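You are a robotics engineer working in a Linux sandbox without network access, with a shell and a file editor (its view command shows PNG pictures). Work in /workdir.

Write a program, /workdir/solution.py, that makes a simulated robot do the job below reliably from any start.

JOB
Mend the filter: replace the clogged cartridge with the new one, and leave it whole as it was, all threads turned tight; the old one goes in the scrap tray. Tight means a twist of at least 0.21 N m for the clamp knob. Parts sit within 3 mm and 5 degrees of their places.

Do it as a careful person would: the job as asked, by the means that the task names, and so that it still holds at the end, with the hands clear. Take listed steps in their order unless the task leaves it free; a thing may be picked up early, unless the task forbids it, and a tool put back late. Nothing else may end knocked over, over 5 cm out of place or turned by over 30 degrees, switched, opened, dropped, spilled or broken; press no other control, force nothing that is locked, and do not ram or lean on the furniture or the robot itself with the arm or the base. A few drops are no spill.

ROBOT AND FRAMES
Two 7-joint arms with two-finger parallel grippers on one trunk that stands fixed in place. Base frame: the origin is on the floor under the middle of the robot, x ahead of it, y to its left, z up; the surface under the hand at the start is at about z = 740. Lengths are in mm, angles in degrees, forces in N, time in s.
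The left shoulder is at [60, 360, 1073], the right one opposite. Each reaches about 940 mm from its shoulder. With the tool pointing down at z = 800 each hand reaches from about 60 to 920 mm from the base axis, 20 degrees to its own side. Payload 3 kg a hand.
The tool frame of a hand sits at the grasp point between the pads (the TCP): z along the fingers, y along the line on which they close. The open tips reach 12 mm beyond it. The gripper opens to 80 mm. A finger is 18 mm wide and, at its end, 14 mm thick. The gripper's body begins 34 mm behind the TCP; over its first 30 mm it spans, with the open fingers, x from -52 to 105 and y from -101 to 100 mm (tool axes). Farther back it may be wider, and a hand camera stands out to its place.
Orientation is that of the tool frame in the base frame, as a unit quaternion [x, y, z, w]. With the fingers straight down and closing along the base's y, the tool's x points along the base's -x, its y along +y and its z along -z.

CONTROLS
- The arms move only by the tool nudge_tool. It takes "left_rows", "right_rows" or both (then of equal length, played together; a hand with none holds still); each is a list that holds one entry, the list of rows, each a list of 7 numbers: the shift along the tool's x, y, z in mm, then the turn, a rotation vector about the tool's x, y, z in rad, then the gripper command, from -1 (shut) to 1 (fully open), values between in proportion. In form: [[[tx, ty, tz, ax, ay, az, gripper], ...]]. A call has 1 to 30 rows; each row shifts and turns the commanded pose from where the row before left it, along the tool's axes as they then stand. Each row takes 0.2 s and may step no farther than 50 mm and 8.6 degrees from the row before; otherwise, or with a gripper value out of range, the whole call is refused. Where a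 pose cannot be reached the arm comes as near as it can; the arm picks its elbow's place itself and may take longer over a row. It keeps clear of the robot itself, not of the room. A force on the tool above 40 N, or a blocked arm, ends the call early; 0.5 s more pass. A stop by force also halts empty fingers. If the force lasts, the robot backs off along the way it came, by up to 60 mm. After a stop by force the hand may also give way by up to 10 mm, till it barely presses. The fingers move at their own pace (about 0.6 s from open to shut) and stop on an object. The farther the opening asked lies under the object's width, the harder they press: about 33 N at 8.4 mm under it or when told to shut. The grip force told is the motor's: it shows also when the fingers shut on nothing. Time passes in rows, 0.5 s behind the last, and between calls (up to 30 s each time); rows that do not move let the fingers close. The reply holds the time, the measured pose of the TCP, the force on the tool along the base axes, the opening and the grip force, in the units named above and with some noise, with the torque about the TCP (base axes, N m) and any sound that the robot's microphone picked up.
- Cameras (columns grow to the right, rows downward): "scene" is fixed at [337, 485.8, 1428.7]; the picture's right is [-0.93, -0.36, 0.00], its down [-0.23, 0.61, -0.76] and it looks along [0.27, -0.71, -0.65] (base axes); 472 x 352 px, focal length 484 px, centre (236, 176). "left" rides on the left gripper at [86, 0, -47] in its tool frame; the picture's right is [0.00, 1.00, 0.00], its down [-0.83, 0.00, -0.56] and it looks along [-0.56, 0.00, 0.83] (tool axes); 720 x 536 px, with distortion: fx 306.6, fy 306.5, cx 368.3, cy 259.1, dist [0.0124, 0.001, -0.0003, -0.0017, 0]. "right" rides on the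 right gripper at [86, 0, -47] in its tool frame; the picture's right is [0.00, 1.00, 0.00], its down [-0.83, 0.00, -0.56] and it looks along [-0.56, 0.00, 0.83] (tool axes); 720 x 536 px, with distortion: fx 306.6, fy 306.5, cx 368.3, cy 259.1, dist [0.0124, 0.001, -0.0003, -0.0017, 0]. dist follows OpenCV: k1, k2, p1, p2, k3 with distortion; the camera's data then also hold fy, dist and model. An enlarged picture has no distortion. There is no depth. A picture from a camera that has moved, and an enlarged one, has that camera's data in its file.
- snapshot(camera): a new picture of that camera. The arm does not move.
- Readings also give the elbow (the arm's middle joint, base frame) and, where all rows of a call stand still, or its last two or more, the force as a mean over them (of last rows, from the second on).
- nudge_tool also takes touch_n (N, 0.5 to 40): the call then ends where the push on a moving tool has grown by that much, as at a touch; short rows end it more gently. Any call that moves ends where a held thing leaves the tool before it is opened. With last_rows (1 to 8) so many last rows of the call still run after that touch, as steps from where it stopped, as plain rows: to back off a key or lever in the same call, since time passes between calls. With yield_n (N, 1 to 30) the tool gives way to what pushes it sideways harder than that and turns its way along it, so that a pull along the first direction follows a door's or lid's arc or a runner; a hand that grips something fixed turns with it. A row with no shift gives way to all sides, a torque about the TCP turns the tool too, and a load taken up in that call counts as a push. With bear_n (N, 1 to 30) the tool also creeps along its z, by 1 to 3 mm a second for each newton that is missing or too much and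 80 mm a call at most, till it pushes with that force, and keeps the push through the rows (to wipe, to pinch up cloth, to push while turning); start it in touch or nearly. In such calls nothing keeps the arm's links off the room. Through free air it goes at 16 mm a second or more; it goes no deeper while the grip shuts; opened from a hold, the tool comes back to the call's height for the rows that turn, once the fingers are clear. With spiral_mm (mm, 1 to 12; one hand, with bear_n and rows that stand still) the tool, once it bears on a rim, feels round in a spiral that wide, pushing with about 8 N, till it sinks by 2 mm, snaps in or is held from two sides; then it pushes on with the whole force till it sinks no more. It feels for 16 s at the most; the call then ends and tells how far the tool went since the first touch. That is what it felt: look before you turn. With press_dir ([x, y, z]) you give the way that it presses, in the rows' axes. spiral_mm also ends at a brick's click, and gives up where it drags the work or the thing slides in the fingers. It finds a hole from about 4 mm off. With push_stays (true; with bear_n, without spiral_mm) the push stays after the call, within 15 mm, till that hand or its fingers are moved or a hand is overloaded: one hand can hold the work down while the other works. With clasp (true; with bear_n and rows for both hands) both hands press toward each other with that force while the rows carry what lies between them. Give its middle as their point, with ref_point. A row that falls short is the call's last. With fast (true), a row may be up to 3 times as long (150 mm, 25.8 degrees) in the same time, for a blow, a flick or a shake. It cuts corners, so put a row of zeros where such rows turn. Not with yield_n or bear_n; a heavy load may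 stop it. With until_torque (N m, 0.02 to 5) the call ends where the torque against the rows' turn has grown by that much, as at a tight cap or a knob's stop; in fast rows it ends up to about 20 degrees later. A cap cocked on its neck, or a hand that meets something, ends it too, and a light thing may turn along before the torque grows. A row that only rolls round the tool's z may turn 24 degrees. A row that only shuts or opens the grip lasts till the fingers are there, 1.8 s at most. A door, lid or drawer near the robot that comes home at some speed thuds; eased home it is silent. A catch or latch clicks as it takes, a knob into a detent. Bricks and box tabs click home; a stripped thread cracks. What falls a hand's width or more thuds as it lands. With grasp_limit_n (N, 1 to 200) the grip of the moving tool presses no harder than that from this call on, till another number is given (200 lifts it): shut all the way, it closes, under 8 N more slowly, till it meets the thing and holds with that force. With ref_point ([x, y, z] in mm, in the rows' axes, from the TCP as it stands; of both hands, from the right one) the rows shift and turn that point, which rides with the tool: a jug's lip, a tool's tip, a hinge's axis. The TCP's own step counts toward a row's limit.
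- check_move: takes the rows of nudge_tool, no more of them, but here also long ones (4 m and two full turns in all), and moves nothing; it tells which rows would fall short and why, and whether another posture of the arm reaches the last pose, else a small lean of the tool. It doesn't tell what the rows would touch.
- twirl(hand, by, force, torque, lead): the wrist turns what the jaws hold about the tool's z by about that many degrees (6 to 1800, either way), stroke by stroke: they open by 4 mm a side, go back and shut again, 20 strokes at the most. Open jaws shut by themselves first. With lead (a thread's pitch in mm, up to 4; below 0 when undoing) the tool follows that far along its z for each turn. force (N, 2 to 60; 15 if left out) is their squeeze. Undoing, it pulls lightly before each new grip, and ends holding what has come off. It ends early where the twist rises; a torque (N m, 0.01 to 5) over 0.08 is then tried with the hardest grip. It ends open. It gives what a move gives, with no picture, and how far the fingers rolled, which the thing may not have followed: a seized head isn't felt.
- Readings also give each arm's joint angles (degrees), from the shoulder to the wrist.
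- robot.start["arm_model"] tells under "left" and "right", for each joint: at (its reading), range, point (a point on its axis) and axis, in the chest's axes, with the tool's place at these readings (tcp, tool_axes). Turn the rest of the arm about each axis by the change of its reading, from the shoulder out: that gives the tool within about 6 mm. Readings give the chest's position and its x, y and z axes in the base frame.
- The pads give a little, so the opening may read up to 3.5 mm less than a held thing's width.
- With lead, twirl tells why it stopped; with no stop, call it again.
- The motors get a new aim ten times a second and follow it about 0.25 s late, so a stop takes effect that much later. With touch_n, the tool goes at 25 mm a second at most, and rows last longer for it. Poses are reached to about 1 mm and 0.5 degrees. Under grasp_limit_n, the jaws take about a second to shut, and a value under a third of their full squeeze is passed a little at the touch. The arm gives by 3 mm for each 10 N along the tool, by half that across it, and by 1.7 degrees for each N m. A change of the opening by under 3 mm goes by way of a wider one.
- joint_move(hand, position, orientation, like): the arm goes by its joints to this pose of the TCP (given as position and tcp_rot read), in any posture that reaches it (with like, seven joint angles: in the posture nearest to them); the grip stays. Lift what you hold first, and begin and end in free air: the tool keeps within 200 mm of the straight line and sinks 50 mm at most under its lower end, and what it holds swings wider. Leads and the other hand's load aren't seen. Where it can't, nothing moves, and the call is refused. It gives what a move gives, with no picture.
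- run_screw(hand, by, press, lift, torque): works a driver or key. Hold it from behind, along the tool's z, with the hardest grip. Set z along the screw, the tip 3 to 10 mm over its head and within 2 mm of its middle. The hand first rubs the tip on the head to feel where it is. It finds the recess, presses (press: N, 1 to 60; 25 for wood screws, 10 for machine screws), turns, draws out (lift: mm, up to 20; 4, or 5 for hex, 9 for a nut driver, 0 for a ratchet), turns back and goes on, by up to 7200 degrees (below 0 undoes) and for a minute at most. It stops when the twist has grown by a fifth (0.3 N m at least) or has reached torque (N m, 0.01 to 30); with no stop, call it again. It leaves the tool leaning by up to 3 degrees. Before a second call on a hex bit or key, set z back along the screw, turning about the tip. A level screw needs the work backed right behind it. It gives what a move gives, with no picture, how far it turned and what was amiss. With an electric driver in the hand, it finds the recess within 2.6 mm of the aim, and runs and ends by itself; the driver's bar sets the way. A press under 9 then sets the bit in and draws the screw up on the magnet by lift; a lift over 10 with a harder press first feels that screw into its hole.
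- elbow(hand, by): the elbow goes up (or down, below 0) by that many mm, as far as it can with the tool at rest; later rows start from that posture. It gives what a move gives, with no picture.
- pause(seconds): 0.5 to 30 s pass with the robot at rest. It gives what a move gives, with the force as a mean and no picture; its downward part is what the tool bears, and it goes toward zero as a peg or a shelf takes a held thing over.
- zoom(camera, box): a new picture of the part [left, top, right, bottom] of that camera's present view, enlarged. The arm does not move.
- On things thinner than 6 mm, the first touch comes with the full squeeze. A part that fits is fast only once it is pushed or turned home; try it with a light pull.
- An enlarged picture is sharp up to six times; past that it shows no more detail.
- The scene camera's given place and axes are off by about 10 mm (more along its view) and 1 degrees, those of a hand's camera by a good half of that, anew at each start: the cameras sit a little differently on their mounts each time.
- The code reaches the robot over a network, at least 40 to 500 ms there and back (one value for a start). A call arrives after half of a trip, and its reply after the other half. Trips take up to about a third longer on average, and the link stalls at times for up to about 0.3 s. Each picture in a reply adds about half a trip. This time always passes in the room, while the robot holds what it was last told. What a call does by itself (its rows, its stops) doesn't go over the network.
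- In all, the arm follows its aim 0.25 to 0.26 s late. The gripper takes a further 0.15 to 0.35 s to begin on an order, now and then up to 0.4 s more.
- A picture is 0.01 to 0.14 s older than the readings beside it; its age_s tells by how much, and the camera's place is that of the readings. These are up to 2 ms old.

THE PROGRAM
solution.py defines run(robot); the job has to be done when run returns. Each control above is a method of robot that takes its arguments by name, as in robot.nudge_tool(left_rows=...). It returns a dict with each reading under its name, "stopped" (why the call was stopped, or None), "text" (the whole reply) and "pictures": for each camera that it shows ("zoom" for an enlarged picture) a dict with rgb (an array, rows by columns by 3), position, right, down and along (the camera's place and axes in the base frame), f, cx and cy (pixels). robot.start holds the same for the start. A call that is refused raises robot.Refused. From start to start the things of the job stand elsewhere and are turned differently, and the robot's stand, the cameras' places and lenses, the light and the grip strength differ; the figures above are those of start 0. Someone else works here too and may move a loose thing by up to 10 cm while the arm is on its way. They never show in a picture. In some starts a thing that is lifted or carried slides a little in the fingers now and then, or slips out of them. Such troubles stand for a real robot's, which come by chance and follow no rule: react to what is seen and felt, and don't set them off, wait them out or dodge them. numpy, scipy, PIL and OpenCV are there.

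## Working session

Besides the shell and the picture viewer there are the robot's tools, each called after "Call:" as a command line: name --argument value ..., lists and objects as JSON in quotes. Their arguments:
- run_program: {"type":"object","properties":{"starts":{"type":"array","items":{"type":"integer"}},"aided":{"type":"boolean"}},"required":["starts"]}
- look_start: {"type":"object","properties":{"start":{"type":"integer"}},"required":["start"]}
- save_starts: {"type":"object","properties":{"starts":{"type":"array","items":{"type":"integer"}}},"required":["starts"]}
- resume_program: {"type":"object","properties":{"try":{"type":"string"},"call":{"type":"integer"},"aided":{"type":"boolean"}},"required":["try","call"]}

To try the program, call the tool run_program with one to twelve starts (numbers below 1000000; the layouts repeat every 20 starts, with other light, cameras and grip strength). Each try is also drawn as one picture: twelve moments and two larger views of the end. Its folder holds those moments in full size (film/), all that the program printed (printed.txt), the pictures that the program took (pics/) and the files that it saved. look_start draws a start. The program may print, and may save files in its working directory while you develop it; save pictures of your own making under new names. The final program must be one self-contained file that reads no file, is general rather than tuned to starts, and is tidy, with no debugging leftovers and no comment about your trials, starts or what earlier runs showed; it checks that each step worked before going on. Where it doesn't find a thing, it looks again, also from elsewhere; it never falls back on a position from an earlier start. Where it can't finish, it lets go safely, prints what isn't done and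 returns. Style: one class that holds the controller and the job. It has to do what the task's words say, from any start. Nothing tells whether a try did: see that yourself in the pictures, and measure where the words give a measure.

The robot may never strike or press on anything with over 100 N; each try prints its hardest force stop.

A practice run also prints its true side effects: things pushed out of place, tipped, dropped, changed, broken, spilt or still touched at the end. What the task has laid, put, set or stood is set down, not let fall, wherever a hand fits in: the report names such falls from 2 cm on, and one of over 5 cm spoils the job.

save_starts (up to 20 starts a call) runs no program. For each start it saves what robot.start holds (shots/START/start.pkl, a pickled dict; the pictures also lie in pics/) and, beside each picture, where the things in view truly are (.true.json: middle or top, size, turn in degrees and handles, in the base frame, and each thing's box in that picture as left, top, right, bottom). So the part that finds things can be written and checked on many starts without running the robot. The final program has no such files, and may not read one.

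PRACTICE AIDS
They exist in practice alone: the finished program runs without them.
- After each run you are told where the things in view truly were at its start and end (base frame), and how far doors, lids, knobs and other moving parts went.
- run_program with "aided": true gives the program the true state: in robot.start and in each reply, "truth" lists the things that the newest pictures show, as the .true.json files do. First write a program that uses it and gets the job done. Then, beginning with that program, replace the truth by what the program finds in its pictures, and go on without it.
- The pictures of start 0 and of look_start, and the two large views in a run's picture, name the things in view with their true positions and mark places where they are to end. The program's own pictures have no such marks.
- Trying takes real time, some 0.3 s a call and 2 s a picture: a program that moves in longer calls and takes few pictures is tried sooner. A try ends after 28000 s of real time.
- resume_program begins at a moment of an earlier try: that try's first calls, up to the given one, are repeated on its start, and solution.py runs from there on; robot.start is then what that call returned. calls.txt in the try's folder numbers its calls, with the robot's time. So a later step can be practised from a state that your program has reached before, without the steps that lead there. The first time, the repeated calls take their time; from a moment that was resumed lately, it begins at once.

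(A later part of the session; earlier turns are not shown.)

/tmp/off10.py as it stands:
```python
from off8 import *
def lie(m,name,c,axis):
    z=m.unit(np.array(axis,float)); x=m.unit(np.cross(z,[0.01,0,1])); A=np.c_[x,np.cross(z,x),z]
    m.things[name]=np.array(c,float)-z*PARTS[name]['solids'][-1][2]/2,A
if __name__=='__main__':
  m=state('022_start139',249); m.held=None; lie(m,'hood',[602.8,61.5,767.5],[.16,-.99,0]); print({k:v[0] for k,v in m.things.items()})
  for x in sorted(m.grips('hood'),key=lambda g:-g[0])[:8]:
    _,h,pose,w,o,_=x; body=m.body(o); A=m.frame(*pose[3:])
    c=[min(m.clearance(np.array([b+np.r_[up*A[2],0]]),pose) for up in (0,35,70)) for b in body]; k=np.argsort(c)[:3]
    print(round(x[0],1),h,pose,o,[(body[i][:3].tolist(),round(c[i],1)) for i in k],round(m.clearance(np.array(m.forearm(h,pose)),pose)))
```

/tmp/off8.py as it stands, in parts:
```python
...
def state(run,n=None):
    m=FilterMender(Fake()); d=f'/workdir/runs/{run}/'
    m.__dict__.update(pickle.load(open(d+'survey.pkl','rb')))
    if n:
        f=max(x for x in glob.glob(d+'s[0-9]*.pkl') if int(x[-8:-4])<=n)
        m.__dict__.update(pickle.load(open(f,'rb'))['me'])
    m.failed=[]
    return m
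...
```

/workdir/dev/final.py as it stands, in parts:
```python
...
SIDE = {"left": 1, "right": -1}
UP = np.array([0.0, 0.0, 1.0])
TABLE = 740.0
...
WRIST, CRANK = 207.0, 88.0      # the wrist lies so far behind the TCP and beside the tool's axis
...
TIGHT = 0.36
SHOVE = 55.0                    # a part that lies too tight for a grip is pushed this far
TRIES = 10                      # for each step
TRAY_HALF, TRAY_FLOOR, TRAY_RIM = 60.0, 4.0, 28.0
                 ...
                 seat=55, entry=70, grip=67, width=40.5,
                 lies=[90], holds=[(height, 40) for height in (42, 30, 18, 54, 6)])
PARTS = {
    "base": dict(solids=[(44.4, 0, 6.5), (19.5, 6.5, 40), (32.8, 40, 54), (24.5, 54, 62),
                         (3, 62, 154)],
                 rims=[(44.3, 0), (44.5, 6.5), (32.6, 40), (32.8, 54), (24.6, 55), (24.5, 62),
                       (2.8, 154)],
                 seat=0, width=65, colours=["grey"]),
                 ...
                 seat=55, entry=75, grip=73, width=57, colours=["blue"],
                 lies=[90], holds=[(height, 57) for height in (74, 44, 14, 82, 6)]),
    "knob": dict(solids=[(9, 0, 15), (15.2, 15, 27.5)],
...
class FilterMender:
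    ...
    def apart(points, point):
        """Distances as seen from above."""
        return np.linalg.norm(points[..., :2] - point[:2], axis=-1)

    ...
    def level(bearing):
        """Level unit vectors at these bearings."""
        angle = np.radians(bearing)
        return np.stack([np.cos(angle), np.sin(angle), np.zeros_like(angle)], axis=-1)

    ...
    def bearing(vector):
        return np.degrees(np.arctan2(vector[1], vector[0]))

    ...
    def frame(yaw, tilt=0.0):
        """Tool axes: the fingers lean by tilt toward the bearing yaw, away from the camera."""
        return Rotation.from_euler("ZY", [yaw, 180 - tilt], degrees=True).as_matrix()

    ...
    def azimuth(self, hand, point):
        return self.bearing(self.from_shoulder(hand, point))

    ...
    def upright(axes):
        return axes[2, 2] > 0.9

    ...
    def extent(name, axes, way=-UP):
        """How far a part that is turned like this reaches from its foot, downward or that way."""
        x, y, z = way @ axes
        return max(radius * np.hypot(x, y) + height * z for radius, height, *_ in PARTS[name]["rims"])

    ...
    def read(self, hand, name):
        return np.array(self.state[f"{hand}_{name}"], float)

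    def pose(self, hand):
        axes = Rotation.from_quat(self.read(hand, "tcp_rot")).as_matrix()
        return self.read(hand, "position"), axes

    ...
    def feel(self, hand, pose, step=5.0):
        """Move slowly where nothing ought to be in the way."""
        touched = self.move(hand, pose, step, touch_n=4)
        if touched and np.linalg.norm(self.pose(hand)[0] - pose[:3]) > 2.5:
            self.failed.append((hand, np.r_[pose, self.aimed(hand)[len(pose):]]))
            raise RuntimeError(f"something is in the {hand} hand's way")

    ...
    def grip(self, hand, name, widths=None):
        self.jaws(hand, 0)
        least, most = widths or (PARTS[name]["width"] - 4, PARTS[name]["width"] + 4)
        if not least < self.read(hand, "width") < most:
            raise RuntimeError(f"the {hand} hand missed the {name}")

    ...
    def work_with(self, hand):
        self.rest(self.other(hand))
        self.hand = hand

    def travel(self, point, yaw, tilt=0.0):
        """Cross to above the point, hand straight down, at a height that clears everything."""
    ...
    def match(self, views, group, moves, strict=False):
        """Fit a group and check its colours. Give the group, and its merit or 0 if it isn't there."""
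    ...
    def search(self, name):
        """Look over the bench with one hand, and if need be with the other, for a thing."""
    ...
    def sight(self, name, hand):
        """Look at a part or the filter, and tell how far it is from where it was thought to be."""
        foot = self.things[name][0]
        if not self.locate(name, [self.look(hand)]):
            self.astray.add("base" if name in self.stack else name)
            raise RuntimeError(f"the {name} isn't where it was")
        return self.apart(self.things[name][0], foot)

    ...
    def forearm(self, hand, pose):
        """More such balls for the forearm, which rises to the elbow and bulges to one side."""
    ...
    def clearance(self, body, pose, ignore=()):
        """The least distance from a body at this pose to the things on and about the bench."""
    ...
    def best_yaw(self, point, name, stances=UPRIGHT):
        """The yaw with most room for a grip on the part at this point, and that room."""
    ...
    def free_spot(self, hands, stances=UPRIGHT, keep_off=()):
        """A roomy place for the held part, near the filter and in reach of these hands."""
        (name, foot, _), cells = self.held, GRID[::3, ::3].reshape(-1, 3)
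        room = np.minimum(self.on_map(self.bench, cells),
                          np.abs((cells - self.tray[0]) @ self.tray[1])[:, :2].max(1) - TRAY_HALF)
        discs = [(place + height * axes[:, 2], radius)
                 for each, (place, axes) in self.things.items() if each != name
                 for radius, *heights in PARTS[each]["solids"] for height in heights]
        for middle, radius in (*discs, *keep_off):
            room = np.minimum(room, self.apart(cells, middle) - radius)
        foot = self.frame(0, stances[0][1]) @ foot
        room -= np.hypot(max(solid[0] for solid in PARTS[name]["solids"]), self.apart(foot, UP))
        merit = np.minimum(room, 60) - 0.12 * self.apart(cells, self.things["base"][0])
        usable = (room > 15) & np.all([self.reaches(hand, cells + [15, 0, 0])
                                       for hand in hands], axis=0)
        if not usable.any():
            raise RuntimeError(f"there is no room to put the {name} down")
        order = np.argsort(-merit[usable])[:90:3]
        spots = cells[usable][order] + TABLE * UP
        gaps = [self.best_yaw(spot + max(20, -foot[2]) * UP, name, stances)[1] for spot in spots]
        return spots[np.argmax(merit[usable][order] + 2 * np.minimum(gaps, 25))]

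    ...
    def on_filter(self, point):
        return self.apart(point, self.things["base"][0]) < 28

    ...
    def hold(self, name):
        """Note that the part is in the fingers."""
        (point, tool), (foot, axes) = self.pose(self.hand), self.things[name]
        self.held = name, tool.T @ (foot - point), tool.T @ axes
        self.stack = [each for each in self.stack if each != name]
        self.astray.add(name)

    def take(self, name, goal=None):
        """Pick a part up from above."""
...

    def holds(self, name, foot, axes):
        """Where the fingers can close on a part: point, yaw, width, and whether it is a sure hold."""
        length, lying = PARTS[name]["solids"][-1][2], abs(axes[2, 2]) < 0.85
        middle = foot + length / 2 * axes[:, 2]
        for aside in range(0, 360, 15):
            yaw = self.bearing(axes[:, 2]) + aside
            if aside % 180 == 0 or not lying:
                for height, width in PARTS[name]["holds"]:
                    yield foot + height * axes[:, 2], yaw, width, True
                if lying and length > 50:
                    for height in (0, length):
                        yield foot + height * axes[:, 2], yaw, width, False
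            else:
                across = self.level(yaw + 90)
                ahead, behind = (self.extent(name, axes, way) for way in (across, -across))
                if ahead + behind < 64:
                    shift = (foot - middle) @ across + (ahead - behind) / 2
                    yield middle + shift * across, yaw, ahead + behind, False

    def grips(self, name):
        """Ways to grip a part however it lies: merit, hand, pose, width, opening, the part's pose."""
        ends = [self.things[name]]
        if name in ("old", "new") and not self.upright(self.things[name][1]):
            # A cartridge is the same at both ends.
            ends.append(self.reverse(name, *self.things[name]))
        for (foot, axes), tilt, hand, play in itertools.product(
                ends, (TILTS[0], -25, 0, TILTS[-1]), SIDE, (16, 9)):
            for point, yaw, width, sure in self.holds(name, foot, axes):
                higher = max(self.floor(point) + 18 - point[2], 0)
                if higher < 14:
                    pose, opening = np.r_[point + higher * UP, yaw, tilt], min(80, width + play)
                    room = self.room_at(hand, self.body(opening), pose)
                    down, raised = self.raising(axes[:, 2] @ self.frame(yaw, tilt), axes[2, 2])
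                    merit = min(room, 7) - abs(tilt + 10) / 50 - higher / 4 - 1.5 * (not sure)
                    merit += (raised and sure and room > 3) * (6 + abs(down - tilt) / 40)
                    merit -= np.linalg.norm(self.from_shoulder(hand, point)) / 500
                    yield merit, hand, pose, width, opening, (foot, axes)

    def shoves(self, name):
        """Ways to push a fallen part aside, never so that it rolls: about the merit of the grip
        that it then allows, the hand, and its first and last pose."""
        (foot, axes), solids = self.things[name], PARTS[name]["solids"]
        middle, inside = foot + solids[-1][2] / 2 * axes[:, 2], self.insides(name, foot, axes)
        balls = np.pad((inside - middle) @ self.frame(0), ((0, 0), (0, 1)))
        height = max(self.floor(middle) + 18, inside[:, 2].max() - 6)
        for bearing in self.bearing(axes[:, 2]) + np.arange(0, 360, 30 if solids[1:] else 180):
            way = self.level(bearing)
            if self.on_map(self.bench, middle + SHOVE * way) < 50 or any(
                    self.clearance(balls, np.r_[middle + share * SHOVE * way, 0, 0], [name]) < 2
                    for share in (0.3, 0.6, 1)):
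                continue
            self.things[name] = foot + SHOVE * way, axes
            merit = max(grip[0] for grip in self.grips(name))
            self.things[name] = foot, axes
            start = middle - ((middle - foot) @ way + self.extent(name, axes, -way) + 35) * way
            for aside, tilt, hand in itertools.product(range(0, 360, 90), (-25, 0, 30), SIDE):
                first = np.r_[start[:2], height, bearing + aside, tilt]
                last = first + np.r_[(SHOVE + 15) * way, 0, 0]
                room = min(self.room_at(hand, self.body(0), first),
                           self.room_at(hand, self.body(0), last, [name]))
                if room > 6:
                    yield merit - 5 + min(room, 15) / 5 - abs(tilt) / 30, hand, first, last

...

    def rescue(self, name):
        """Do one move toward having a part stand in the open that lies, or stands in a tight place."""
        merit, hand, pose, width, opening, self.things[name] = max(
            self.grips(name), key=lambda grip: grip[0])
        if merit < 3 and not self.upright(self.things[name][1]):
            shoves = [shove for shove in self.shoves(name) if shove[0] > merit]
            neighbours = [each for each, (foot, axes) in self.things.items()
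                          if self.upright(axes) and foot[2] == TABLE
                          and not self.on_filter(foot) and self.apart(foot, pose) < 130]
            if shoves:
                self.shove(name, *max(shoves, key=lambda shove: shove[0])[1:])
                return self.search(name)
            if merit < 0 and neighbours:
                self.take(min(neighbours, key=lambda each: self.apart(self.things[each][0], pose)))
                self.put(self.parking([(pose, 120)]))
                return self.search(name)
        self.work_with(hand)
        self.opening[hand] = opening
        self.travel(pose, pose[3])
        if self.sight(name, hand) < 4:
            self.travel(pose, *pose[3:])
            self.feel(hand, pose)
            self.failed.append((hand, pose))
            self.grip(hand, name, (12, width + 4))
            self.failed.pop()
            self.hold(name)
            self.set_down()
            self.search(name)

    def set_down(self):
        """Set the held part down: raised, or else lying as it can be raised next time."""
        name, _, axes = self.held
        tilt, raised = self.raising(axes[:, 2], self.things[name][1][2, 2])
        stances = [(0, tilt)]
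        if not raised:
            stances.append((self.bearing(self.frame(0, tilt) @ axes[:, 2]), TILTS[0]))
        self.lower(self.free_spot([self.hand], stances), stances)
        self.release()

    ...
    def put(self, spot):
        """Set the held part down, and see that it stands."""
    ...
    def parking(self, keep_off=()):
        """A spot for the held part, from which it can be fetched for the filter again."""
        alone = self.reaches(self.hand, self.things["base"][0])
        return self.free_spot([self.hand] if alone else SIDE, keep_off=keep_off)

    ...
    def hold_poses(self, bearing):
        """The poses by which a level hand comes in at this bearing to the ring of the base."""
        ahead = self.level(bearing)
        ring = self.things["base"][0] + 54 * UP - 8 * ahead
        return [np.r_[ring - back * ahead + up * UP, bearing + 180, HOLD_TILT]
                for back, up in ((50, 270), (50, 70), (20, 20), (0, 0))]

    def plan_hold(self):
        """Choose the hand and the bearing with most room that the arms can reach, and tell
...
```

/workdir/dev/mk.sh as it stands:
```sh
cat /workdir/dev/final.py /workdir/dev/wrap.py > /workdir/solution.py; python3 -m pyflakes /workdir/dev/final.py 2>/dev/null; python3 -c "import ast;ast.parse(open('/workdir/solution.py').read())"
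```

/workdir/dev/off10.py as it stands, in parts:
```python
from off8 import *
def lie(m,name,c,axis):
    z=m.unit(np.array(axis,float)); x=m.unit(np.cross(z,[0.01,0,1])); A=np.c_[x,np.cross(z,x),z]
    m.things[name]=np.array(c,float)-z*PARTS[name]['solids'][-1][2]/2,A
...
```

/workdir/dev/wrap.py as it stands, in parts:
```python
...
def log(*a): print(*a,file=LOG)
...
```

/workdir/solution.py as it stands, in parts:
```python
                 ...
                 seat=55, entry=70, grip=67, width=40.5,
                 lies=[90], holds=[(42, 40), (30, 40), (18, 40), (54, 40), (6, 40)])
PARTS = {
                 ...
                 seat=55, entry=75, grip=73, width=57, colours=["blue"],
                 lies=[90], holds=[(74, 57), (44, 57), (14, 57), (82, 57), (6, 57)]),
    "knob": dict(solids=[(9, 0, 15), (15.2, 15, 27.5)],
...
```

```bash
cd /workdir/dev; cp final.py final_shove.py; python3 - <<'E'
s=open('final.py').read()
def rep(a,b):
    global s
    assert s.count(a)==1,(s.count(a),a)
    s=s.replace(a,b)
a=s.index('    def holds(self, name, foot, axes):'); b=s.index('    def grips(self, name):')
s=s[:a]+'''    def holds(self, name, foot, axes):
        """Where the fingers can close on a part: point, yaw, width, and whether it is a sure hold.
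        The others, by a very end or across a corner, only serve to get it out of a tight place."""
        part, lying = PARTS[name], abs(axes[2, 2]) < 0.85
        length = part["solids"][-1][2]
        middle = foot + length / 2 * axes[:, 2]
        for aside in range(0, 360, 15):
            yaw = self.bearing(axes[:, 2]) + aside
            if aside % 180 == 0 or not lying:
                for height, width in part["holds"]:
                    yield foot + height * axes[:, 2], yaw, width, True
                for height in (0, length) if lying and length > 50 else ():
                    yield foot + height * axes[:, 2], yaw, part["width"], False
            else:
                across = self.level(yaw + 90)
                ahead, behind = (self.extent(name, axes, way) for way in (across, -across))
                shift = (foot - middle) @ across + (ahead - behind) / 2
                if ahead + behind < 66:
                    yield middle + shift * across, yaw, ahead + behind, False

'''+s[b:]
a=s.index('    def shoves(self, name):'); b=s.index('    def set_down(self):')
s=s[:a]+'''    def rescue(self, name):
        """Do one move toward having a part stand in the open that lies, or stands in a tight place."""
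        merit, hand, pose, width, opening, self.things[name] = max(
            self.grips(name), key=lambda grip: grip[0])
        neighbours = [each for each, (foot, axes) in self.things.items()
                      if each != name and self.upright(axes) and foot[2] == TABLE
                      and not self.on_filter(foot) and self.apart(foot, pose) < 130]
        if merit < -1 and neighbours and not self.upright(self.things[name][1]):
            self.take(min(neighbours, key=lambda each: self.apart(self.things[each][0], pose)))
            self.put(self.parking([(pose, 120)]))
            return self.search(name)
        self.work_with(hand)
        self.opening[hand] = opening
        self.travel(pose, pose[3])
        if self.sight(name, hand) < 4:
            self.travel(pose, *pose[3:])
            self.feel(hand, pose)
            self.failed.append((hand, pose))
            self.grip(hand, name, (12, width + 4))
            self.failed.pop()
            self.hold(name)
            self.set_down()
            self.search(name)

'''+s[b:]
rep('''SHOVE = 55.0                    # a part that lies too tight for a grip is pushed this far
''','')
rep("holds=[(height, 40) for height in (42, 30, 18, 54, 6)])","holds=[(42, 40), (30, 40), (18, 40), (54, 40), (6, 40)])")
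rep("holds=[(height, 57) for height in (74, 44, 14, 82, 6)]),","holds=[(74, 57), (44, 57), (14, 57), (82, 57), (6, 57)]),")
open('final.py','w').write(s)
E
python3 off9.py
cat > off13.py <<'E'
# places for tilted stances
from off10 import *
import re
for d in sorted(glob.glob('/workdir/runs/022_*')):
    run=d.split('/')[-1]; L=open(d+'/log.txt').read().split('\n'); n=0; at={}
    for l in L:
        if re.match(r'\d+ ',l): n=int(l.split()[0])
        if l.startswith('STEP mount') and l.split()[2] not in at: at[l.split()[2]]=n
    out=[]
    for name,h in (('new',42),('hood',74),('knob',21)):
      if name in at:
        for hand in SIDE:
          for tilt in (-50,30):
            m=state(run,at[name]); m.hand=hand; T=m.frame(0,tilt); m.held=name,T.T@(-h*UP),T.T
            sp=m.free_spot([hand],[(0,tilt)]); g=m.best_yaw(sp+h*UP,name,[(0,tilt)])[1]
            out.append(f"{m.apart(sp,m.things['base'][0]):.0f}/{g:.0f}")
    print(run[9:],*out,flush=True)
E
python3 off13.py
```

```text
022_start139 hood [602.8, 61.5, 767.5] ['new', 'plate']
    0.9 right [595.8 104.9 767.5  99.2 -25. ] 57 66 h 0
    0.7 left [595.8 104.9 767.5 -80.8  30. ] 57 66 h 0
    0.5 left [596.7  99.  767.5 -80.8  30. ] 57 73 h 6
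    -> [[0.0, -25.0], [-180.0, -50.0]] False [ 500. -295.  740.] [98.4 30. ] 0.3 1.0
022_start126 plate [784.5, -113, 754.6] ['new']
    2.8 right [ 782.7 -117.7  758.   339.1    0. ] 37.444473946552534 53.444473946552534 h 6
    2.8 right [ 782.7 -117.7  758.   339.1    0. ] 37.444473946552534 46.444473946552534 h 6
    2.8 right [ 784.1 -117.3  758.   354.1    0. ] 36.880519484148046 52.880519484148046 h 6
    -> [[0.0, 0.0], [135.0, -50.0]] False [ 800. -250.  740.] [23.5 24.9] 0.5 0.7
022_start126 plate [811.9, -132.9, 754.6] ['new']
    2.2 right [ 811.9 -136.4  758.   180.2  -50. ] 40.76560367002212 56.76560367002212 h 7
    2.2 right [ 813.2 -137.7  758.   195.2  -50. ] 37.667943096575506 53.667943096575506 h 6
    2.2 right [ 813.2 -137.7  758.   195.2  -50. ] 37.667943096575506 46.667943096575506 h 6
    -> [[0, 30]] True [725. -10. 740.] [87.8 27.8] 0.6 0.5
022_start126 plate [807.6, -129.2, 751] ['new']
    10.5 right [ 807.6 -129.2  766.   165.   -50. ] 17.5 33.5 h 26
    10.5 right [ 807.6 -129.2  766.   180.   -50. ] 17.5 33.5 h 26
    10.5 right [ 807.6 -129.2  766.   195.   -50. ] 17.5 33.5 h 26
    -> [[0, -50]] True [ 785. -265.  740.] [157.5  20.6] 0.4 0.4
022_start126 new [693.3, 150.7, 760.3] []
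    12.7 left [703.1 157.6 759.8 215.3  30. ] 40 56 h 42
    12.7 left [712.9 164.5 759.3 215.3  30. ] 40 56 h 54
    11.0 left [693.3 150.7 760.3 215.3  30. ] 40 56 h 30
    -> [[0, -50]] True [710. 125. 740.] [55.1 30. ] 0.8 0.5
022_start133 knob [577.3, 198.8, 753.1] ['new', 'plate', 'hood']
    9.9 left [577.4 198.9 758.  153.4 -50. ] 32.5 48.5 h 9
    9.9 left [577.4 198.9 758.  168.4 -50. ] 32.5 48.5 h 9
    9.9 left [577.4 198.9 758.  183.4 -50. ] 32.5 48.5 h 9
    -> [[0, 30]] True [515.  50. 740.] [-19.3  30. ] 0.4 0.4
022_start133 knob [476.8, 40.7, 753.6] ['new', 'plate', 'hood']
    9.9 left [483.4  41.  758.  182.5   0. ] 32.5 48.5 h 22
    9.9 left [483.4  41.  758.  182.5   0. ] 32.5 41.5 h 22
    9.8 right [483.4  41.  758.  182.5   0. ] 32.5 48.5 h 22
    -> [[0, -50]] True [485.  35. 740.] [-172.4   30. ] 0.5 0.5
120 123/30 123/30 123/30 123/30 202/30 202/30 202/30 202/30 120/30 120/30 120/30 120/30
121 288/29 156/26 235/30 158/30 133/30 133/30 133/30 133/30 120/30 120/30 120/29 124/30
122 128/30 125/29 97/30 97/30 135/30 135/30 191/30 191/30 121/28 121/30 121/30 121/30
123 213/26 170/30 260/29 220/30 130/25 130/30 126/30 130/30 120/30 120/30 120/30 120/30
124 240/25 213/30 244/30 181/26 132/30 132/30 132/30 132/30 120/30 120/30 120/30 120/30
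125 272/29 265/30 122/20 137/26 147/30 134/30 134/30 134/30 120/30 120/30 120/30 120/30
126 133/30 125/30 355/28 301/30 135/30 135/30 130/25 130/30 120/30 120/30 138/30 121/30
131 213/30 126/30 335/25 335/30 134/30 134/30 191/30 191/30 120/30 120/30 120/30 136/30
133 108/30 108/30 108/29 108/30 136/30 136/30 136/30 136/30 121/30 121/30 121/30 121/30
134 214/30 187/30 208/25 208/30 217/30 146/30 222/30 146/28 121/26 121/30 161/13 122/29
137 145/30 128/30 148/16 148/23 145/30 145/30 127/30 127/30 124/30 124/30 124/30 124/30
139 157/17 143/24 102/30 130/18 159/25 134/30 332/30 140/29
```

```bash
cd /workdir/dev; python3 - <<'E'
s=open('final.py').read()
a='''        merit = np.minimum(room, 60) - 0.12 * self.apart(cells, self.things["base"][0])
'''
b='''        distance = self.apart(cells, self.things["base"][0])
        merit = np.minimum(room, 60) - 0.12 * distance - 0.3 * np.maximum(distance - 240, 0)
'''
assert a in s
open('final.py','w').write(s.replace(a,b))
E
cat > off14.py <<'E'
from off10 import *
import re
for d in sorted(glob.glob('/workdir/runs/02[12]_*')):
    run=d.split('/')[-1]; m=state(run); m.held=None
    m.aim={h:(np.array([420,400*SIDE[h],1150.]),m.frame(0)) for h in SIDE}; m.call=lambda *a,**k:dict(text='')
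    h,b,mv=m.plan_hold(); P=m.hold_poses(b); ig=['base',*m.stack]+['new']*mv
    body=np.vstack([m.body(80), [(CRANK, 0, -WRIST, 68)]])
    F=np.array(m.forearm(h,P[-1])); 
    print(run[9:],h,round(abs(b-m.azimuth(h,m.things['base'][0]))),mv,round(min(m.clearance(body,p,ig) for p in P[1:])),[round(m.clearance(F[i:i+1],P[-1],ig)) for i in range(3)],(P[-1][:3]+F[:,:3]@m.frame(*P[-1][3:]).T).round().tolist(),m.things['new'][0][:2].round())
E
python3 off14.py; python3 off13.py
```

```text
100 left 50 True 17 [154, 182, 160] [[573.0, 103.0, 888.0], [513.0, 109.0, 836.0], [483.0, 141.0, 935.0]] [589. 100.]
101 left 25 False 20 [165, 222, 180] [[436.0, 165.0, 906.0], [368.0, 131.0, 882.0], [358.0, 174.0, 980.0]] [653. 119.]
102 left 35 False 21 [88, 126, 95] [[441.0, 325.0, 904.0], [378.0, 284.0, 877.0], [365.0, 312.0, 980.0]] [609.  36.]
105 left 50 False 18 [192, 188, 165] [[465.0, 99.0, 897.0], [399.0, 114.0, 854.0], [387.0, 140.0, 958.0]] [ 618. -106.]
108 right 55 False 33 [12, 98, 67] [[587.0, 67.0, 860.0], [618.0, 85.0, 932.0], [537.0, 15.0, 940.0]] [524.  58.]
109 left 35 False 7 [70, 24, 109] [[524.0, 86.0, 898.0], [457.0, 73.0, 857.0], [437.0, 117.0, 954.0]] [460.  -2.]
110 right 75 False 14 [58, 96, 145] [[586.0, -155.0, 887.0], [636.0, -123.0, 941.0], [549.0, -164.0, 988.0]] [505. 223.]
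111 left 55 True 47 [99, 25, 5] [[559.0, 219.0, 893.0], [495.0, 221.0, 845.0], [470.0, 240.0, 948.0]] [592. 122.]
113 left 40 True 17 [173, 226, 200] [[480.0, 127.0, 899.0], [410.0, 121.0, 861.0], [398.0, 155.0, 963.0]] [590.  99.]
114 left 40 True 22 [193, 204, 225] [[512.0, 217.0, 900.0], [444.0, 198.0, 862.0], [426.0, 228.0, 964.0]] [630. 150.]
117 left 40 True 17 [172, 197, 170] [[510.0, 289.0, 901.0], [445.0, 259.0, 865.0], [426.0, 287.0, 967.0]] [523. 196.]
119 right 25 False 2 [83, 108, 173] [[431.0, -125.0, 906.0], [502.0, -154.0, 930.0], [424.0, -171.0, 1003.0]] [650. 157.]
120 left 50 True 20 [154, 182, 160] [[573.0, 103.0, 888.0], [513.0, 108.0, 836.0], [484.0, 141.0, 935.0]] [589. 100.]
121 left 25 False 19 [165, 222, 180] [[435.0, 165.0, 906.0], [366.0, 131.0, 882.0], [357.0, 175.0, 980.0]] [651. 119.]
122 left 35 False 16 [83, 121, 90] [[440.0, 325.0, 905.0], [377.0, 284.0, 877.0], [365.0, 312.0, 980.0]] [608.  35.]
123 left 50 False 17 [89, 42, 25] [[534.0, 209.0, 895.0], [467.0, 206.0, 852.0], [447.0, 228.0, 955.0]] [655. 275.]
124 left 55 False 51 [168, 140, 130] [[553.0, 142.0, 891.0], [491.0, 153.0, 841.0], [466.0, 176.0, 943.0]] [718. -98.]
125 left 50 False 17 [191, 188, 165] [[465.0, 98.0, 897.0], [399.0, 113.0, 854.0], [387.0, 139.0, 958.0]] [ 617. -106.]
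126 left 40 False 17 [182, 197, 165] [[497.0, 231.0, 901.0], [428.0, 210.0, 865.0], [412.0, 239.0, 967.0]] [712. 105.]
131 left 55 True 47 [99, 25, 5] [[559.0, 220.0, 893.0], [495.0, 222.0, 846.0], [469.0, 241.0, 949.0]] [592. 123.]
133 left 40 True 17 [175, 224, 200] [[480.0, 127.0, 899.0], [409.0, 121.0, 861.0], [397.0, 155.0, 963.0]] [590. 100.]
134 left 45 True 17 [111, 34, 15] [[524.0, 226.0, 898.0], [456.0, 213.0, 857.0], [437.0, 239.0, 960.0]] [629. 150.]
137 left 40 True 19 [171, 197, 170] [[511.0, 289.0, 900.0], [446.0, 259.0, 865.0], [427.0, 286.0, 967.0]] [524. 195.]
139 right 25 False 3 [83, 108, 173] [[431.0, -125.0, 906.0], [501.0, -154.0, 930.0], [423.0, -170.0, 1003.0]] [649. 158.]
120 123/30 123/30 123/30 123/30 202/30 202/30 202/30 202/30 120/30 120/30 120/30 120/30
121 234/30 156/26 235/30 158/30 133/30 133/30 133/30 133/30 120/30 120/30 120/29 124/30
122 128/30 125/29 97/30 97/30 135/30 135/30 191/30 191/30 121/28 121/30 121/30 121/30
123 213/26 170/30 277/30 220/30 130/25 130/30 126/30 130/30 120/30 120/30 120/30 120/30
124 240/25 213/30 105/24 181/26 132/30 132/30 132/30 132/30 120/30 120/30 120/30 120/30
125 272/29 152/14 122/20 137/26 147/30 134/30 134/30 134/30 120/30 120/30 120/30 120/30
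126 133/30 125/30 90/22 90/30 135/30 135/30 130/25 130/30 120/30 120/30 138/30 121/30
131 213/30 126/30 119/4 82/25 134/30 134/30 191/30 191/30 120/30 120/30 120/30 136/30
133 108/30 108/30 108/29 108/30 136/30 136/30 136/30 136/30 121/30 121/30 121/30 121/30
134 214/30 187/30 206/21 206/30 217/30 146/30 222/30 146/28 121/26 121/30 161/13 122/29
137 145/30 128/30 148/16 148/23 145/30 145/30 127/30 127/30 124/30 124/30 124/30 124/30
139 157/17 143/24 102/30 130/18 159/25 134/30 104/30 140/29
```

```bash
cd /workdir; sh dev/mk.sh; tail -5 solution.py; df -h /workdir | tail -1
```

```text
        return super().travel(point,yaw,tilt)
PLAN={(0,0):[]}
def run(robot):
    try: Dev(robot).run()
    except Exception: log(traceback.format_exc()); raise
/dev/vda        252G  1.8G   80G   3% /
```

Call:
run_program --starts '[200,201,202,203,204,205,206,207,208,209,210,211]' --aided false

```text
start 200: the program ran to its end; ended at 836 s after 357 calls; force stops 0; side effects: none; picture: runs/023_start200/film.png
truly, at the start (base frame, mm): filter base middle [636.0, -99.0, 817.0], turned -97.0 degrees; new cartridge middle [590.0, 100.0, 770.0], turned 17.0 degrees; filter hood middle [636.0, -99.0, 839.0], turned -97.0 degrees; clamp knob middle [636.0, -99.0, 897.0], turned -97.0 degrees; scrap top [565.0, -255.0, 744.0], turned -90.0 degrees; yellow thermometer middle [630.0, -500.0, 861.0], turned -90.0 degrees; dropping funnel middle [552.0, -500.0, 846.0], turned -90.0 degrees; bulb condenser middle [716.0, -500.0, 850.0], turned -90.0 degrees; glassware holder middle [630.0, -500.0, 782.0], turned -90.0 degrees; scrap tray middle [565.0, -255.0, 754.0], turned -90.0 degrees; leaflet middle [840.0, -16.0, 873.0], turned -88.0 degrees
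truly, at the end (base frame, mm): filter base middle [637.0, -100.0, 817.0], turned -98.0 degrees; filter hood middle [636.0, -101.0, 839.0], turned -98.0 degrees; clamp knob middle [637.0, -100.0, 897.0], turned 172.0 degrees; clogged cartridge middle [568.0, -255.0, 774.0], turned -94.0 degrees; scrap top [565.0, -255.0, 744.0], turned -90.0 degrees; dropping funnel middle [552.0, -500.0, 846.0], turned -90.0 degrees; yellow thermometer middle [630.0, -500.0, 861.0], turned -90.0 degrees; bulb condenser middle [716.0, -500.0, 850.0], turned -90.0 degrees
The filter is mended.

start 201: the program ran to its end; ended at 822 s after 333 calls; force stops 0; side effects: none; picture: runs/023_start201/film.png
truly, at the start (base frame, mm): filter base middle [556.0, 2.0, 817.0], turned -141.0 degrees; new cartridge middle [651.0, 119.0, 770.0], turned 84.0 degrees; filter hood middle [556.0, 2.0, 839.0], turned -141.0 degrees; clamp knob middle [556.0, 2.0, 897.0], turned -141.0 degrees; scrap top [565.0, -205.0, 744.0], turned -90.0 degrees; yellow thermometer middle [630.0, -450.0, 861.0], turned -90.0 degrees; dropping funnel middle [552.0, -450.0, 846.0], turned -90.0 degrees; scrap tray middle [565.0, -205.0, 754.0], turned -90.0 degrees; bulb condenser middle [716.0, -450.0, 850.0], turned -90.0 degrees; glassware holder middle [630.0, -450.0, 782.0], turned -90.0 degrees; leaflet middle [868.0, 137.0, 873.0], turned -91.0 degrees
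truly, at the end (base frame, mm): filter base middle [558.0, 2.0, 817.0], turned -138.0 degrees; filter hood middle [558.0, 3.0, 839.0], turned -138.0 degrees; clamp knob middle [558.0, 2.0, 897.0], turned 58.0 degrees; clogged cartridge middle [564.0, -206.0, 774.0], turned -145.0 degrees; scrap top [565.0, -205.0, 744.0], turned -90.0 degrees; dropping funnel middle [552.0, -450.0, 846.0], turned -90.0 degrees; yellow thermometer middle [630.0, -450.0, 861.0], turned -90.0 degrees; bulb condenser middle [716.0, -450.0, 850.0], turned -90.0 degrees
The filter is mended.

start 202: the program ran to its end; ended at 862 s after 366 calls; force stops 0; side effects: none; picture: runs/023_start202/film.png
truly, at the start (base frame, mm): filter base middle [584.0, 180.0, 817.0], turned -110.0 degrees; new cartridge middle [609.0, 36.0, 770.0], turned -79.0 degrees; filter hood middle [584.0, 180.0, 839.0], turned -110.0 degrees; clamp knob middle [584.0, 180.0, 897.0], turned -110.0 degrees; scrap top [565.0, -155.0, 744.0], turned -90.0 degrees; scrap tray middle [565.0, -155.0, 754.0], turned -90.0 degrees; leaflet middle [787.0, -53.0, 873.0], turned -83.0 degrees; yellow thermometer middle [630.0, -400.0, 861.0], turned -90.0 degrees; dropping funnel middle [552.0, -400.0, 846.0], turned -90.0 degrees; bulb condenser middle [716.0, -400.0, 850.0], turned -90.0 degrees
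truly, at the end (base frame, mm): filter base middle [585.0, 179.0, 817.0], turned -117.0 degrees; filter hood middle [585.0, 178.0, 839.0], turned -146.0 degrees; clamp knob middle [585.0, 179.0, 897.0], turned 146.0 degrees; clogged cartridge middle [565.0, -155.0, 774.0], turned -104.0 degrees; scrap top [565.0, -155.0, 744.0], turned -90.0 degrees; dropping funnel middle [552.0, -400.0, 846.0], turned -90.0 degrees; yellow thermometer middle [630.0, -400.0, 861.0], turned -90.0 degrees; bulb condenser middle [716.0, -400.0, 850.0], turned -90.0 degrees
The filter is mended.

start 203: the program ran to its end; ended at 753 s after 350 calls; force stops 0; side effects: none; picture: runs/023_start203/film.png
truly, at the start (base frame, mm): filter base middle [609.0, 15.0, 817.0], turned -82.0 degrees; new cartridge middle [654.0, 275.0, 770.0], turned 87.0 degrees; filter hood middle [609.0, 15.0, 839.0], turned -82.0 degrees; clamp knob middle [609.0, 15.0, 897.0], turned -82.0 degrees; scrap top [515.0, -155.0, 744.0], turned -90.0 degrees; yellow thermometer middle [580.0, -400.0, 861.0], turned -90.0 degrees; dropping funnel middle [502.0, -400.0, 846.0], turned -90.0 degrees; bulb condenser middle [666.0, -400.0, 850.0], turned -90.0 degrees; scrap tray middle [515.0, -155.0, 754.0], turned -90.0 degrees; glassware holder middle [580.0, -400.0, 782.0], turned -90.0 degrees; leaflet middle [806.0, 92.0, 873.0], turned -93.0 degrees
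truly, at the end (base frame, mm): filter base middle [610.0, 17.0, 817.0], turned -82.0 degrees; filter hood middle [610.0, 17.0, 839.0], turned -84.0 degrees; clamp knob middle [610.0, 17.0, 897.0], turned -144.0 degrees; clogged cartridge middle [515.0, -155.0, 774.0], turned -90.0 degrees; scrap top [515.0, -155.0, 744.0], turned -90.0 degrees; dropping funnel middle [502.0, -400.0, 846.0], turned -90.0 degrees; yellow thermometer middle [580.0, -400.0, 861.0], turned -90.0 degrees; bulb condenser middle [666.0, -400.0, 850.0], turned -90.0 degrees; glassware holder middle [580.0, -400.0, 782.0], turned -90.0 degrees
The filter is mended.

start 204: the program ran to its end; ended at 787 s after 333 calls; force stops 0; side effects: none; picture: runs/023_start204/film.png
truly, at the start (base frame, mm): filter base middle [597.0, -64.0, 817.0], turned -129.0 degrees; new cartridge middle [719.0, -98.0, 770.0], turned -161.0 degrees; filter hood middle [597.0, -64.0, 839.0], turned -129.0 degrees; clamp knob middle [597.0, -64.0, 897.0], turned -129.0 degrees; scrap top [565.0, -255.0, 744.0], turned -90.0 degrees; yellow thermometer middle [630.0, -500.0, 861.0], turned -90.0 degrees; dropping funnel middle [552.0, -500.0, 846.0], turned -90.0 degrees; bulb condenser middle [716.0, -500.0, 850.0], turned -90.0 degrees; scrap tray middle [565.0, -255.0, 754.0], turned -90.0 degrees; glassware holder middle [630.0, -500.0, 782.0], turned -90.0 degrees
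truly, at the end (base frame, mm): filter base middle [599.0, -66.0, 817.0], turned -130.0 degrees; filter hood middle [599.0, -67.0, 839.0], turned -146.0 degrees; clamp knob middle [599.0, -66.0, 897.0], turned -179.0 degrees; clogged cartridge middle [563.0, -255.0, 774.0], turned -131.0 degrees; scrap top [565.0, -255.0, 744.0], turned -90.0 degrees; dropping funnel middle [552.0, -500.0, 846.0], turned -90.0 degrees; yellow thermometer middle [630.0, -500.0, 861.0], turned -90.0 degrees; bulb condenser middle [716.0, -500.0, 850.0], turned -90.0 degrees
The filter is mended.

start 205: the program ran to its end; ended at 698 s after 341 calls; force stops 0; side effects: none; picture: runs/023_start205/film.png
truly, at the start (base frame, mm): filter base middle [484.0, -109.0, 817.0], turned -55.0 degrees; new cartridge middle [618.0, -106.0, 770.0], turned 74.0 degrees; filter hood middle [484.0, -109.0, 839.0], turned -55.0 degrees; clamp knob middle [484.0, -109.0, 897.0], turned -55.0 degrees; scrap top [515.0, -255.0, 744.0], turned -90.0 degrees; dropping funnel middle [502.0, -500.0, 846.0], turned -90.0 degrees; yellow thermometer middle [580.0, -500.0, 861.0], turned -90.0 degrees; scrap tray middle [515.0, -255.0, 754.0], turned -90.0 degrees; bulb condenser middle [666.0, -500.0, 850.0], turned -90.0 degrees; leaflet middle [831.0, -107.0, 873.0], turned -91.0 degrees
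truly, at the end (base frame, mm): filter base middle [488.0, -111.0, 817.0], turned -58.0 degrees; filter hood middle [488.0, -112.0, 839.0], turned -58.0 degrees; clamp knob middle [488.0, -111.0, 897.0], turned 141.0 degrees; clogged cartridge middle [515.0, -255.0, 774.0], turned -57.0 degrees; scrap top [515.0, -255.0, 744.0], turned -90.0 degrees; dropping funnel middle [502.0, -500.0, 846.0], turned -90.0 degrees; yellow thermometer middle [580.0, -500.0, 861.0], turned -90.0 degrees; bulb condenser middle [666.0, -500.0, 850.0], turned -90.0 degrees; hose plug middle [350.0, 500.0, 747.0], turned -180.0 degrees; hose plug middle [305.0, 465.0, 747.0], turned -180.0 degrees; scrap tray middle [515.0, -255.0, 754.0], turned -90.0 degrees; glassware holder middle [580.0, -500.0, 782.0], turned -90.0 degrees
The filter is mended.

start 206: the program ran to its end; ended at 711 s after 335 calls; force stops 0; side effects: none; picture: runs/023_start206/film.png
truly, at the start (base frame, mm): filter base middle [606.0, 56.0, 817.0], turned -103.0 degrees; new cartridge middle [712.0, 105.0, 770.0], turned -153.0 degrees; filter hood middle [606.0, 56.0, 839.0], turned -103.0 degrees; clamp knob middle [606.0, 56.0, 897.0], turned -103.0 degrees; scrap top [615.0, -155.0, 744.0], turned -90.0 degrees; yellow thermometer middle [680.0, -400.0, 861.0], turned -90.0 degrees; dropping funnel middle [602.0, -400.0, 846.0], turned -90.0 degrees; bulb condenser middle [766.0, -400.0, 850.0], turned -90.0 degrees; scrap tray middle [615.0, -155.0, 754.0], turned -90.0 degrees; glassware holder middle [680.0, -400.0, 782.0], turned -90.0 degrees; hose plug middle [405.0, 565.0, 747.0], turned -180.0 degrees
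truly, at the end (base frame, mm): filter base middle [605.0, 55.0, 817.0], turned -102.0 degrees; filter hood middle [604.0, 55.0, 839.0], turned -103.0 degrees; clamp knob middle [605.0, 55.0, 897.0], turned -44.0 degrees; clogged cartridge middle [615.0, -155.0, 774.0], turned -103.0 degrees; scrap top [615.0, -155.0, 744.0], turned -90.0 degrees; dropping funnel middle [602.0, -400.0, 846.0], turned -90.0 degrees; yellow thermometer middle [680.0, -400.0, 861.0], turned -90.0 degrees
The filter is mended.

start 207: the program ran to its end; ended at 677 s after 315 calls; force stops 0; side effects: none; picture: runs/023_start207/film.png
truly, at the start (base frame, mm): filter base middle [543.0, 64.0, 817.0], turned -124.0 degrees; new cartridge middle [664.0, 86.0, 770.0], turned -126.0 degrees; filter hood middle [543.0, 64.0, 839.0], turned -124.0 degrees; clamp knob middle [543.0, 64.0, 897.0], turned -124.0 degrees; scrap top [515.0, -155.0, 744.0], turned -90.0 degrees; yellow thermometer middle [580.0, -400.0, 861.0], turned -90.0 degrees; dropping funnel middle [502.0, -400.0, 846.0], turned -90.0 degrees; bulb condenser middle [666.0, -400.0, 850.0], turned -90.0 degrees; scrap tray middle [515.0, -155.0, 754.0], turned -90.0 degrees; leaflet middle [844.0, 79.0, 873.0], turned -89.0 degrees; glassware holder middle [580.0, -400.0, 782.0], turned -90.0 degrees
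truly, at the end (base frame, mm): filter base middle [542.0, 62.0, 817.0], turned -130.0 degrees; filter hood middle [542.0, 62.0, 839.0], turned -130.0 degrees; clamp knob middle [542.0, 62.0, 897.0], turned -38.0 degrees; clogged cartridge middle [514.0, -155.0, 774.0], turned -127.0 degrees; scrap top [515.0, -155.0, 744.0], turned -90.0 degrees; dropping funnel middle [502.0, -400.0, 846.0], turned -90.0 degrees; yellow thermometer middle [580.0, -400.0, 861.0], turned -90.0 degrees; bulb condenser middle [666.0, -400.0, 850.0], turned -90.0 degrees; glassware holder middle [580.0, -400.0, 782.0], turned -90.0 degrees
The filter is mended.

start 208: the program ran to its end; ended at 995 s after 450 calls; force stops 0; side effects: none; picture: runs/023_start208/film.png
truly, at the start (base frame, mm): filter base middle [612.0, 286.0, 817.0], turned -111.0 degrees; new cartridge middle [524.0, 57.0, 770.0], turned 74.0 degrees; filter hood middle [612.0, 286.0, 839.0], turned -111.0 degrees; clamp knob middle [612.0, 286.0, 897.0], turned -111.0 degrees; scrap top [565.0, -155.0, 744.0], turned -90.0 degrees; scrap tray middle [565.0, -155.0, 754.0], turned -90.0 degrees
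truly, at the end (base frame, mm): filter base middle [613.0, 282.0, 817.0], turned -104.0 degrees; filter hood middle [612.0, 282.0, 839.0], turned -103.0 degrees; clamp knob middle [613.0, 282.0, 897.0], turned -39.0 degrees; clogged cartridge middle [565.0, -155.0, 774.0], turned -113.0 degrees; scrap top [565.0, -155.0, 744.0], turned -90.0 degrees; dropping funnel middle [552.0, -400.0, 846.0], turned -90.0 degrees; yellow thermometer middle [630.0, -400.0, 861.0], turned -90.0 degrees; bulb condenser middle [716.0, -400.0, 850.0], turned -90.0 degrees
mishap: remove knob 92 the knob is stuck
The filter is mended.

start 209: the program ran to its end; ended at 746 s after 333 calls; force stops 0; side effects: none; picture: runs/023_start209/film.png
truly, at the start (base frame, mm): filter base middle [623.0, -96.0, 817.0], turned -57.0 degrees; new cartridge middle [460.0, -3.0, 770.0], turned 66.0 degrees; filter hood middle [623.0, -96.0, 839.0], turned -57.0 degrees; clamp knob middle [623.0, -96.0, 897.0], turned -57.0 degrees; scrap top [515.0, -255.0, 744.0], turned -90.0 degrees; dropping funnel middle [502.0, -500.0, 846.0], turned -90.0 degrees; yellow thermometer middle [580.0, -500.0, 861.0], turned -90.0 degrees; scrap tray middle [515.0, -255.0, 754.0], turned -90.0 degrees; bulb condenser middle [666.0, -500.0, 850.0], turned -90.0 degrees; glassware holder middle [580.0, -500.0, 782.0], turned -90.0 degrees; leaflet middle [804.0, -12.0, 873.0], turned -88.0 degrees
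truly, at the end (base frame, mm): filter base middle [622.0, -93.0, 817.0], turned -59.0 degrees; filter hood middle [621.0, -93.0, 839.0], turned -60.0 degrees; clamp knob middle [622.0, -93.0, 897.0], turned 137.0 degrees; clogged cartridge middle [516.0, -255.0, 774.0], turned -54.0 degrees; scrap top [515.0, -255.0, 744.0], turned -90.0 degrees; dropping funnel middle [502.0, -500.0, 846.0], turned -90.0 degrees; yellow thermometer middle [580.0, -500.0, 861.0], turned -90.0 degrees; bulb condenser middle [666.0, -500.0, 850.0], turned -90.0 degrees; scrap tray middle [515.0, -255.0, 754.0], turned -90.0 degrees; glassware holder middle [580.0, -500.0, 782.0], turned -90.0 degrees
The filter is mended.

start 210: the program ran to its end; ended at 738 s after 335 calls; force stops 0; side effects: none; picture: runs/023_start210/film.png
truly, at the start (base frame, mm): filter base middle [554.0, 55.0, 817.0], turned -168.0 degrees; new cartridge middle [506.0, 224.0, 770.0], turned -110.0 degrees; filter hood middle [554.0, 55.0, 839.0], turned -168.0 degrees; clamp knob middle [554.0, 55.0, 897.0], turned -168.0 degrees; scrap top [515.0, -205.0, 744.0], turned -90.0 degrees; scrap tray middle [515.0, -205.0, 754.0], turned -90.0 degrees; yellow thermometer middle [580.0, -450.0, 861.0], turned -90.0 degrees; dropping funnel middle [502.0, -450.0, 846.0], turned -90.0 degrees; leaflet middle [778.0, 66.0, 873.0], turned -76.0 degrees
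truly, at the end (base frame, mm): filter base middle [552.0, 54.0, 817.0], turned -169.0 degrees; filter hood middle [552.0, 53.0, 839.0], turned -169.0 degrees; clamp knob middle [552.0, 54.0, 897.0], turned 27.0 degrees; clogged cartridge middle [517.0, -205.0, 774.0], turned -171.0 degrees; scrap top [515.0, -205.0, 744.0], turned -90.0 degrees; dropping funnel middle [502.0, -450.0, 846.0], turned -90.0 degrees; yellow thermometer middle [580.0, -450.0, 861.0], turned -90.0 degrees; bulb condenser middle [666.0, -450.0, 850.0], turned -90.0 degrees; glassware holder middle [580.0, -450.0, 782.0], turned -90.0 degrees; hose plug middle [305.0, 515.0, 747.0], turned -180.0 degrees; hose plug middle [350.0, 550.0, 747.0], turned -180.0 degrees; hose plug middle [395.0, 595.0, 747.0], turned -180.0 degrees
The filter is mended.

start 211: the program ran to its end; ended at 757 s after 350 calls; force stops 0; side effects: none; picture: runs/023_start211/film.png
truly, at the start (base frame, mm): filter base middle [626.0, 21.0, 817.0], turned -166.0 degrees; new cartridge middle [593.0, 123.0, 770.0], turned -25.0 degrees; filter hood middle [626.0, 21.0, 839.0], turned -166.0 degrees; clamp knob middle [626.0, 21.0, 897.0], turned -166.0 degrees; scrap top [565.0, -155.0, 744.0], turned -90.0 degrees; dropping funnel middle [552.0, -400.0, 846.0], turned -90.0 degrees; yellow thermometer middle [630.0, -400.0, 861.0], turned -90.0 degrees; scrap tray middle [565.0, -155.0, 754.0], turned -90.0 degrees; bulb condenser middle [716.0, -400.0, 850.0], turned -90.0 degrees; glassware holder middle [630.0, -400.0, 782.0], turned -90.0 degrees
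truly, at the end (base frame, mm): filter base middle [631.0, 23.0, 817.0], turned -167.0 degrees; filter hood middle [631.0, 23.0, 839.0], turned -166.0 degrees; clamp knob middle [631.0, 23.0, 897.0], turned -82.0 degrees; clogged cartridge middle [564.0, -155.0, 774.0], turned -162.0 degrees; scrap top [565.0, -155.0, 744.0], turned -90.0 degrees; dropping funnel middle [552.0, -400.0, 846.0], turned -90.0 degrees; yellow thermometer middle [630.0, -400.0, 861.0], turned -90.0 degrees; bulb condenser middle [716.0, -400.0, 850.0], turned -90.0 degrees; hose plug middle [355.0, 565.0, 747.0], turned -180.0 degrees
The filter is mended.
```

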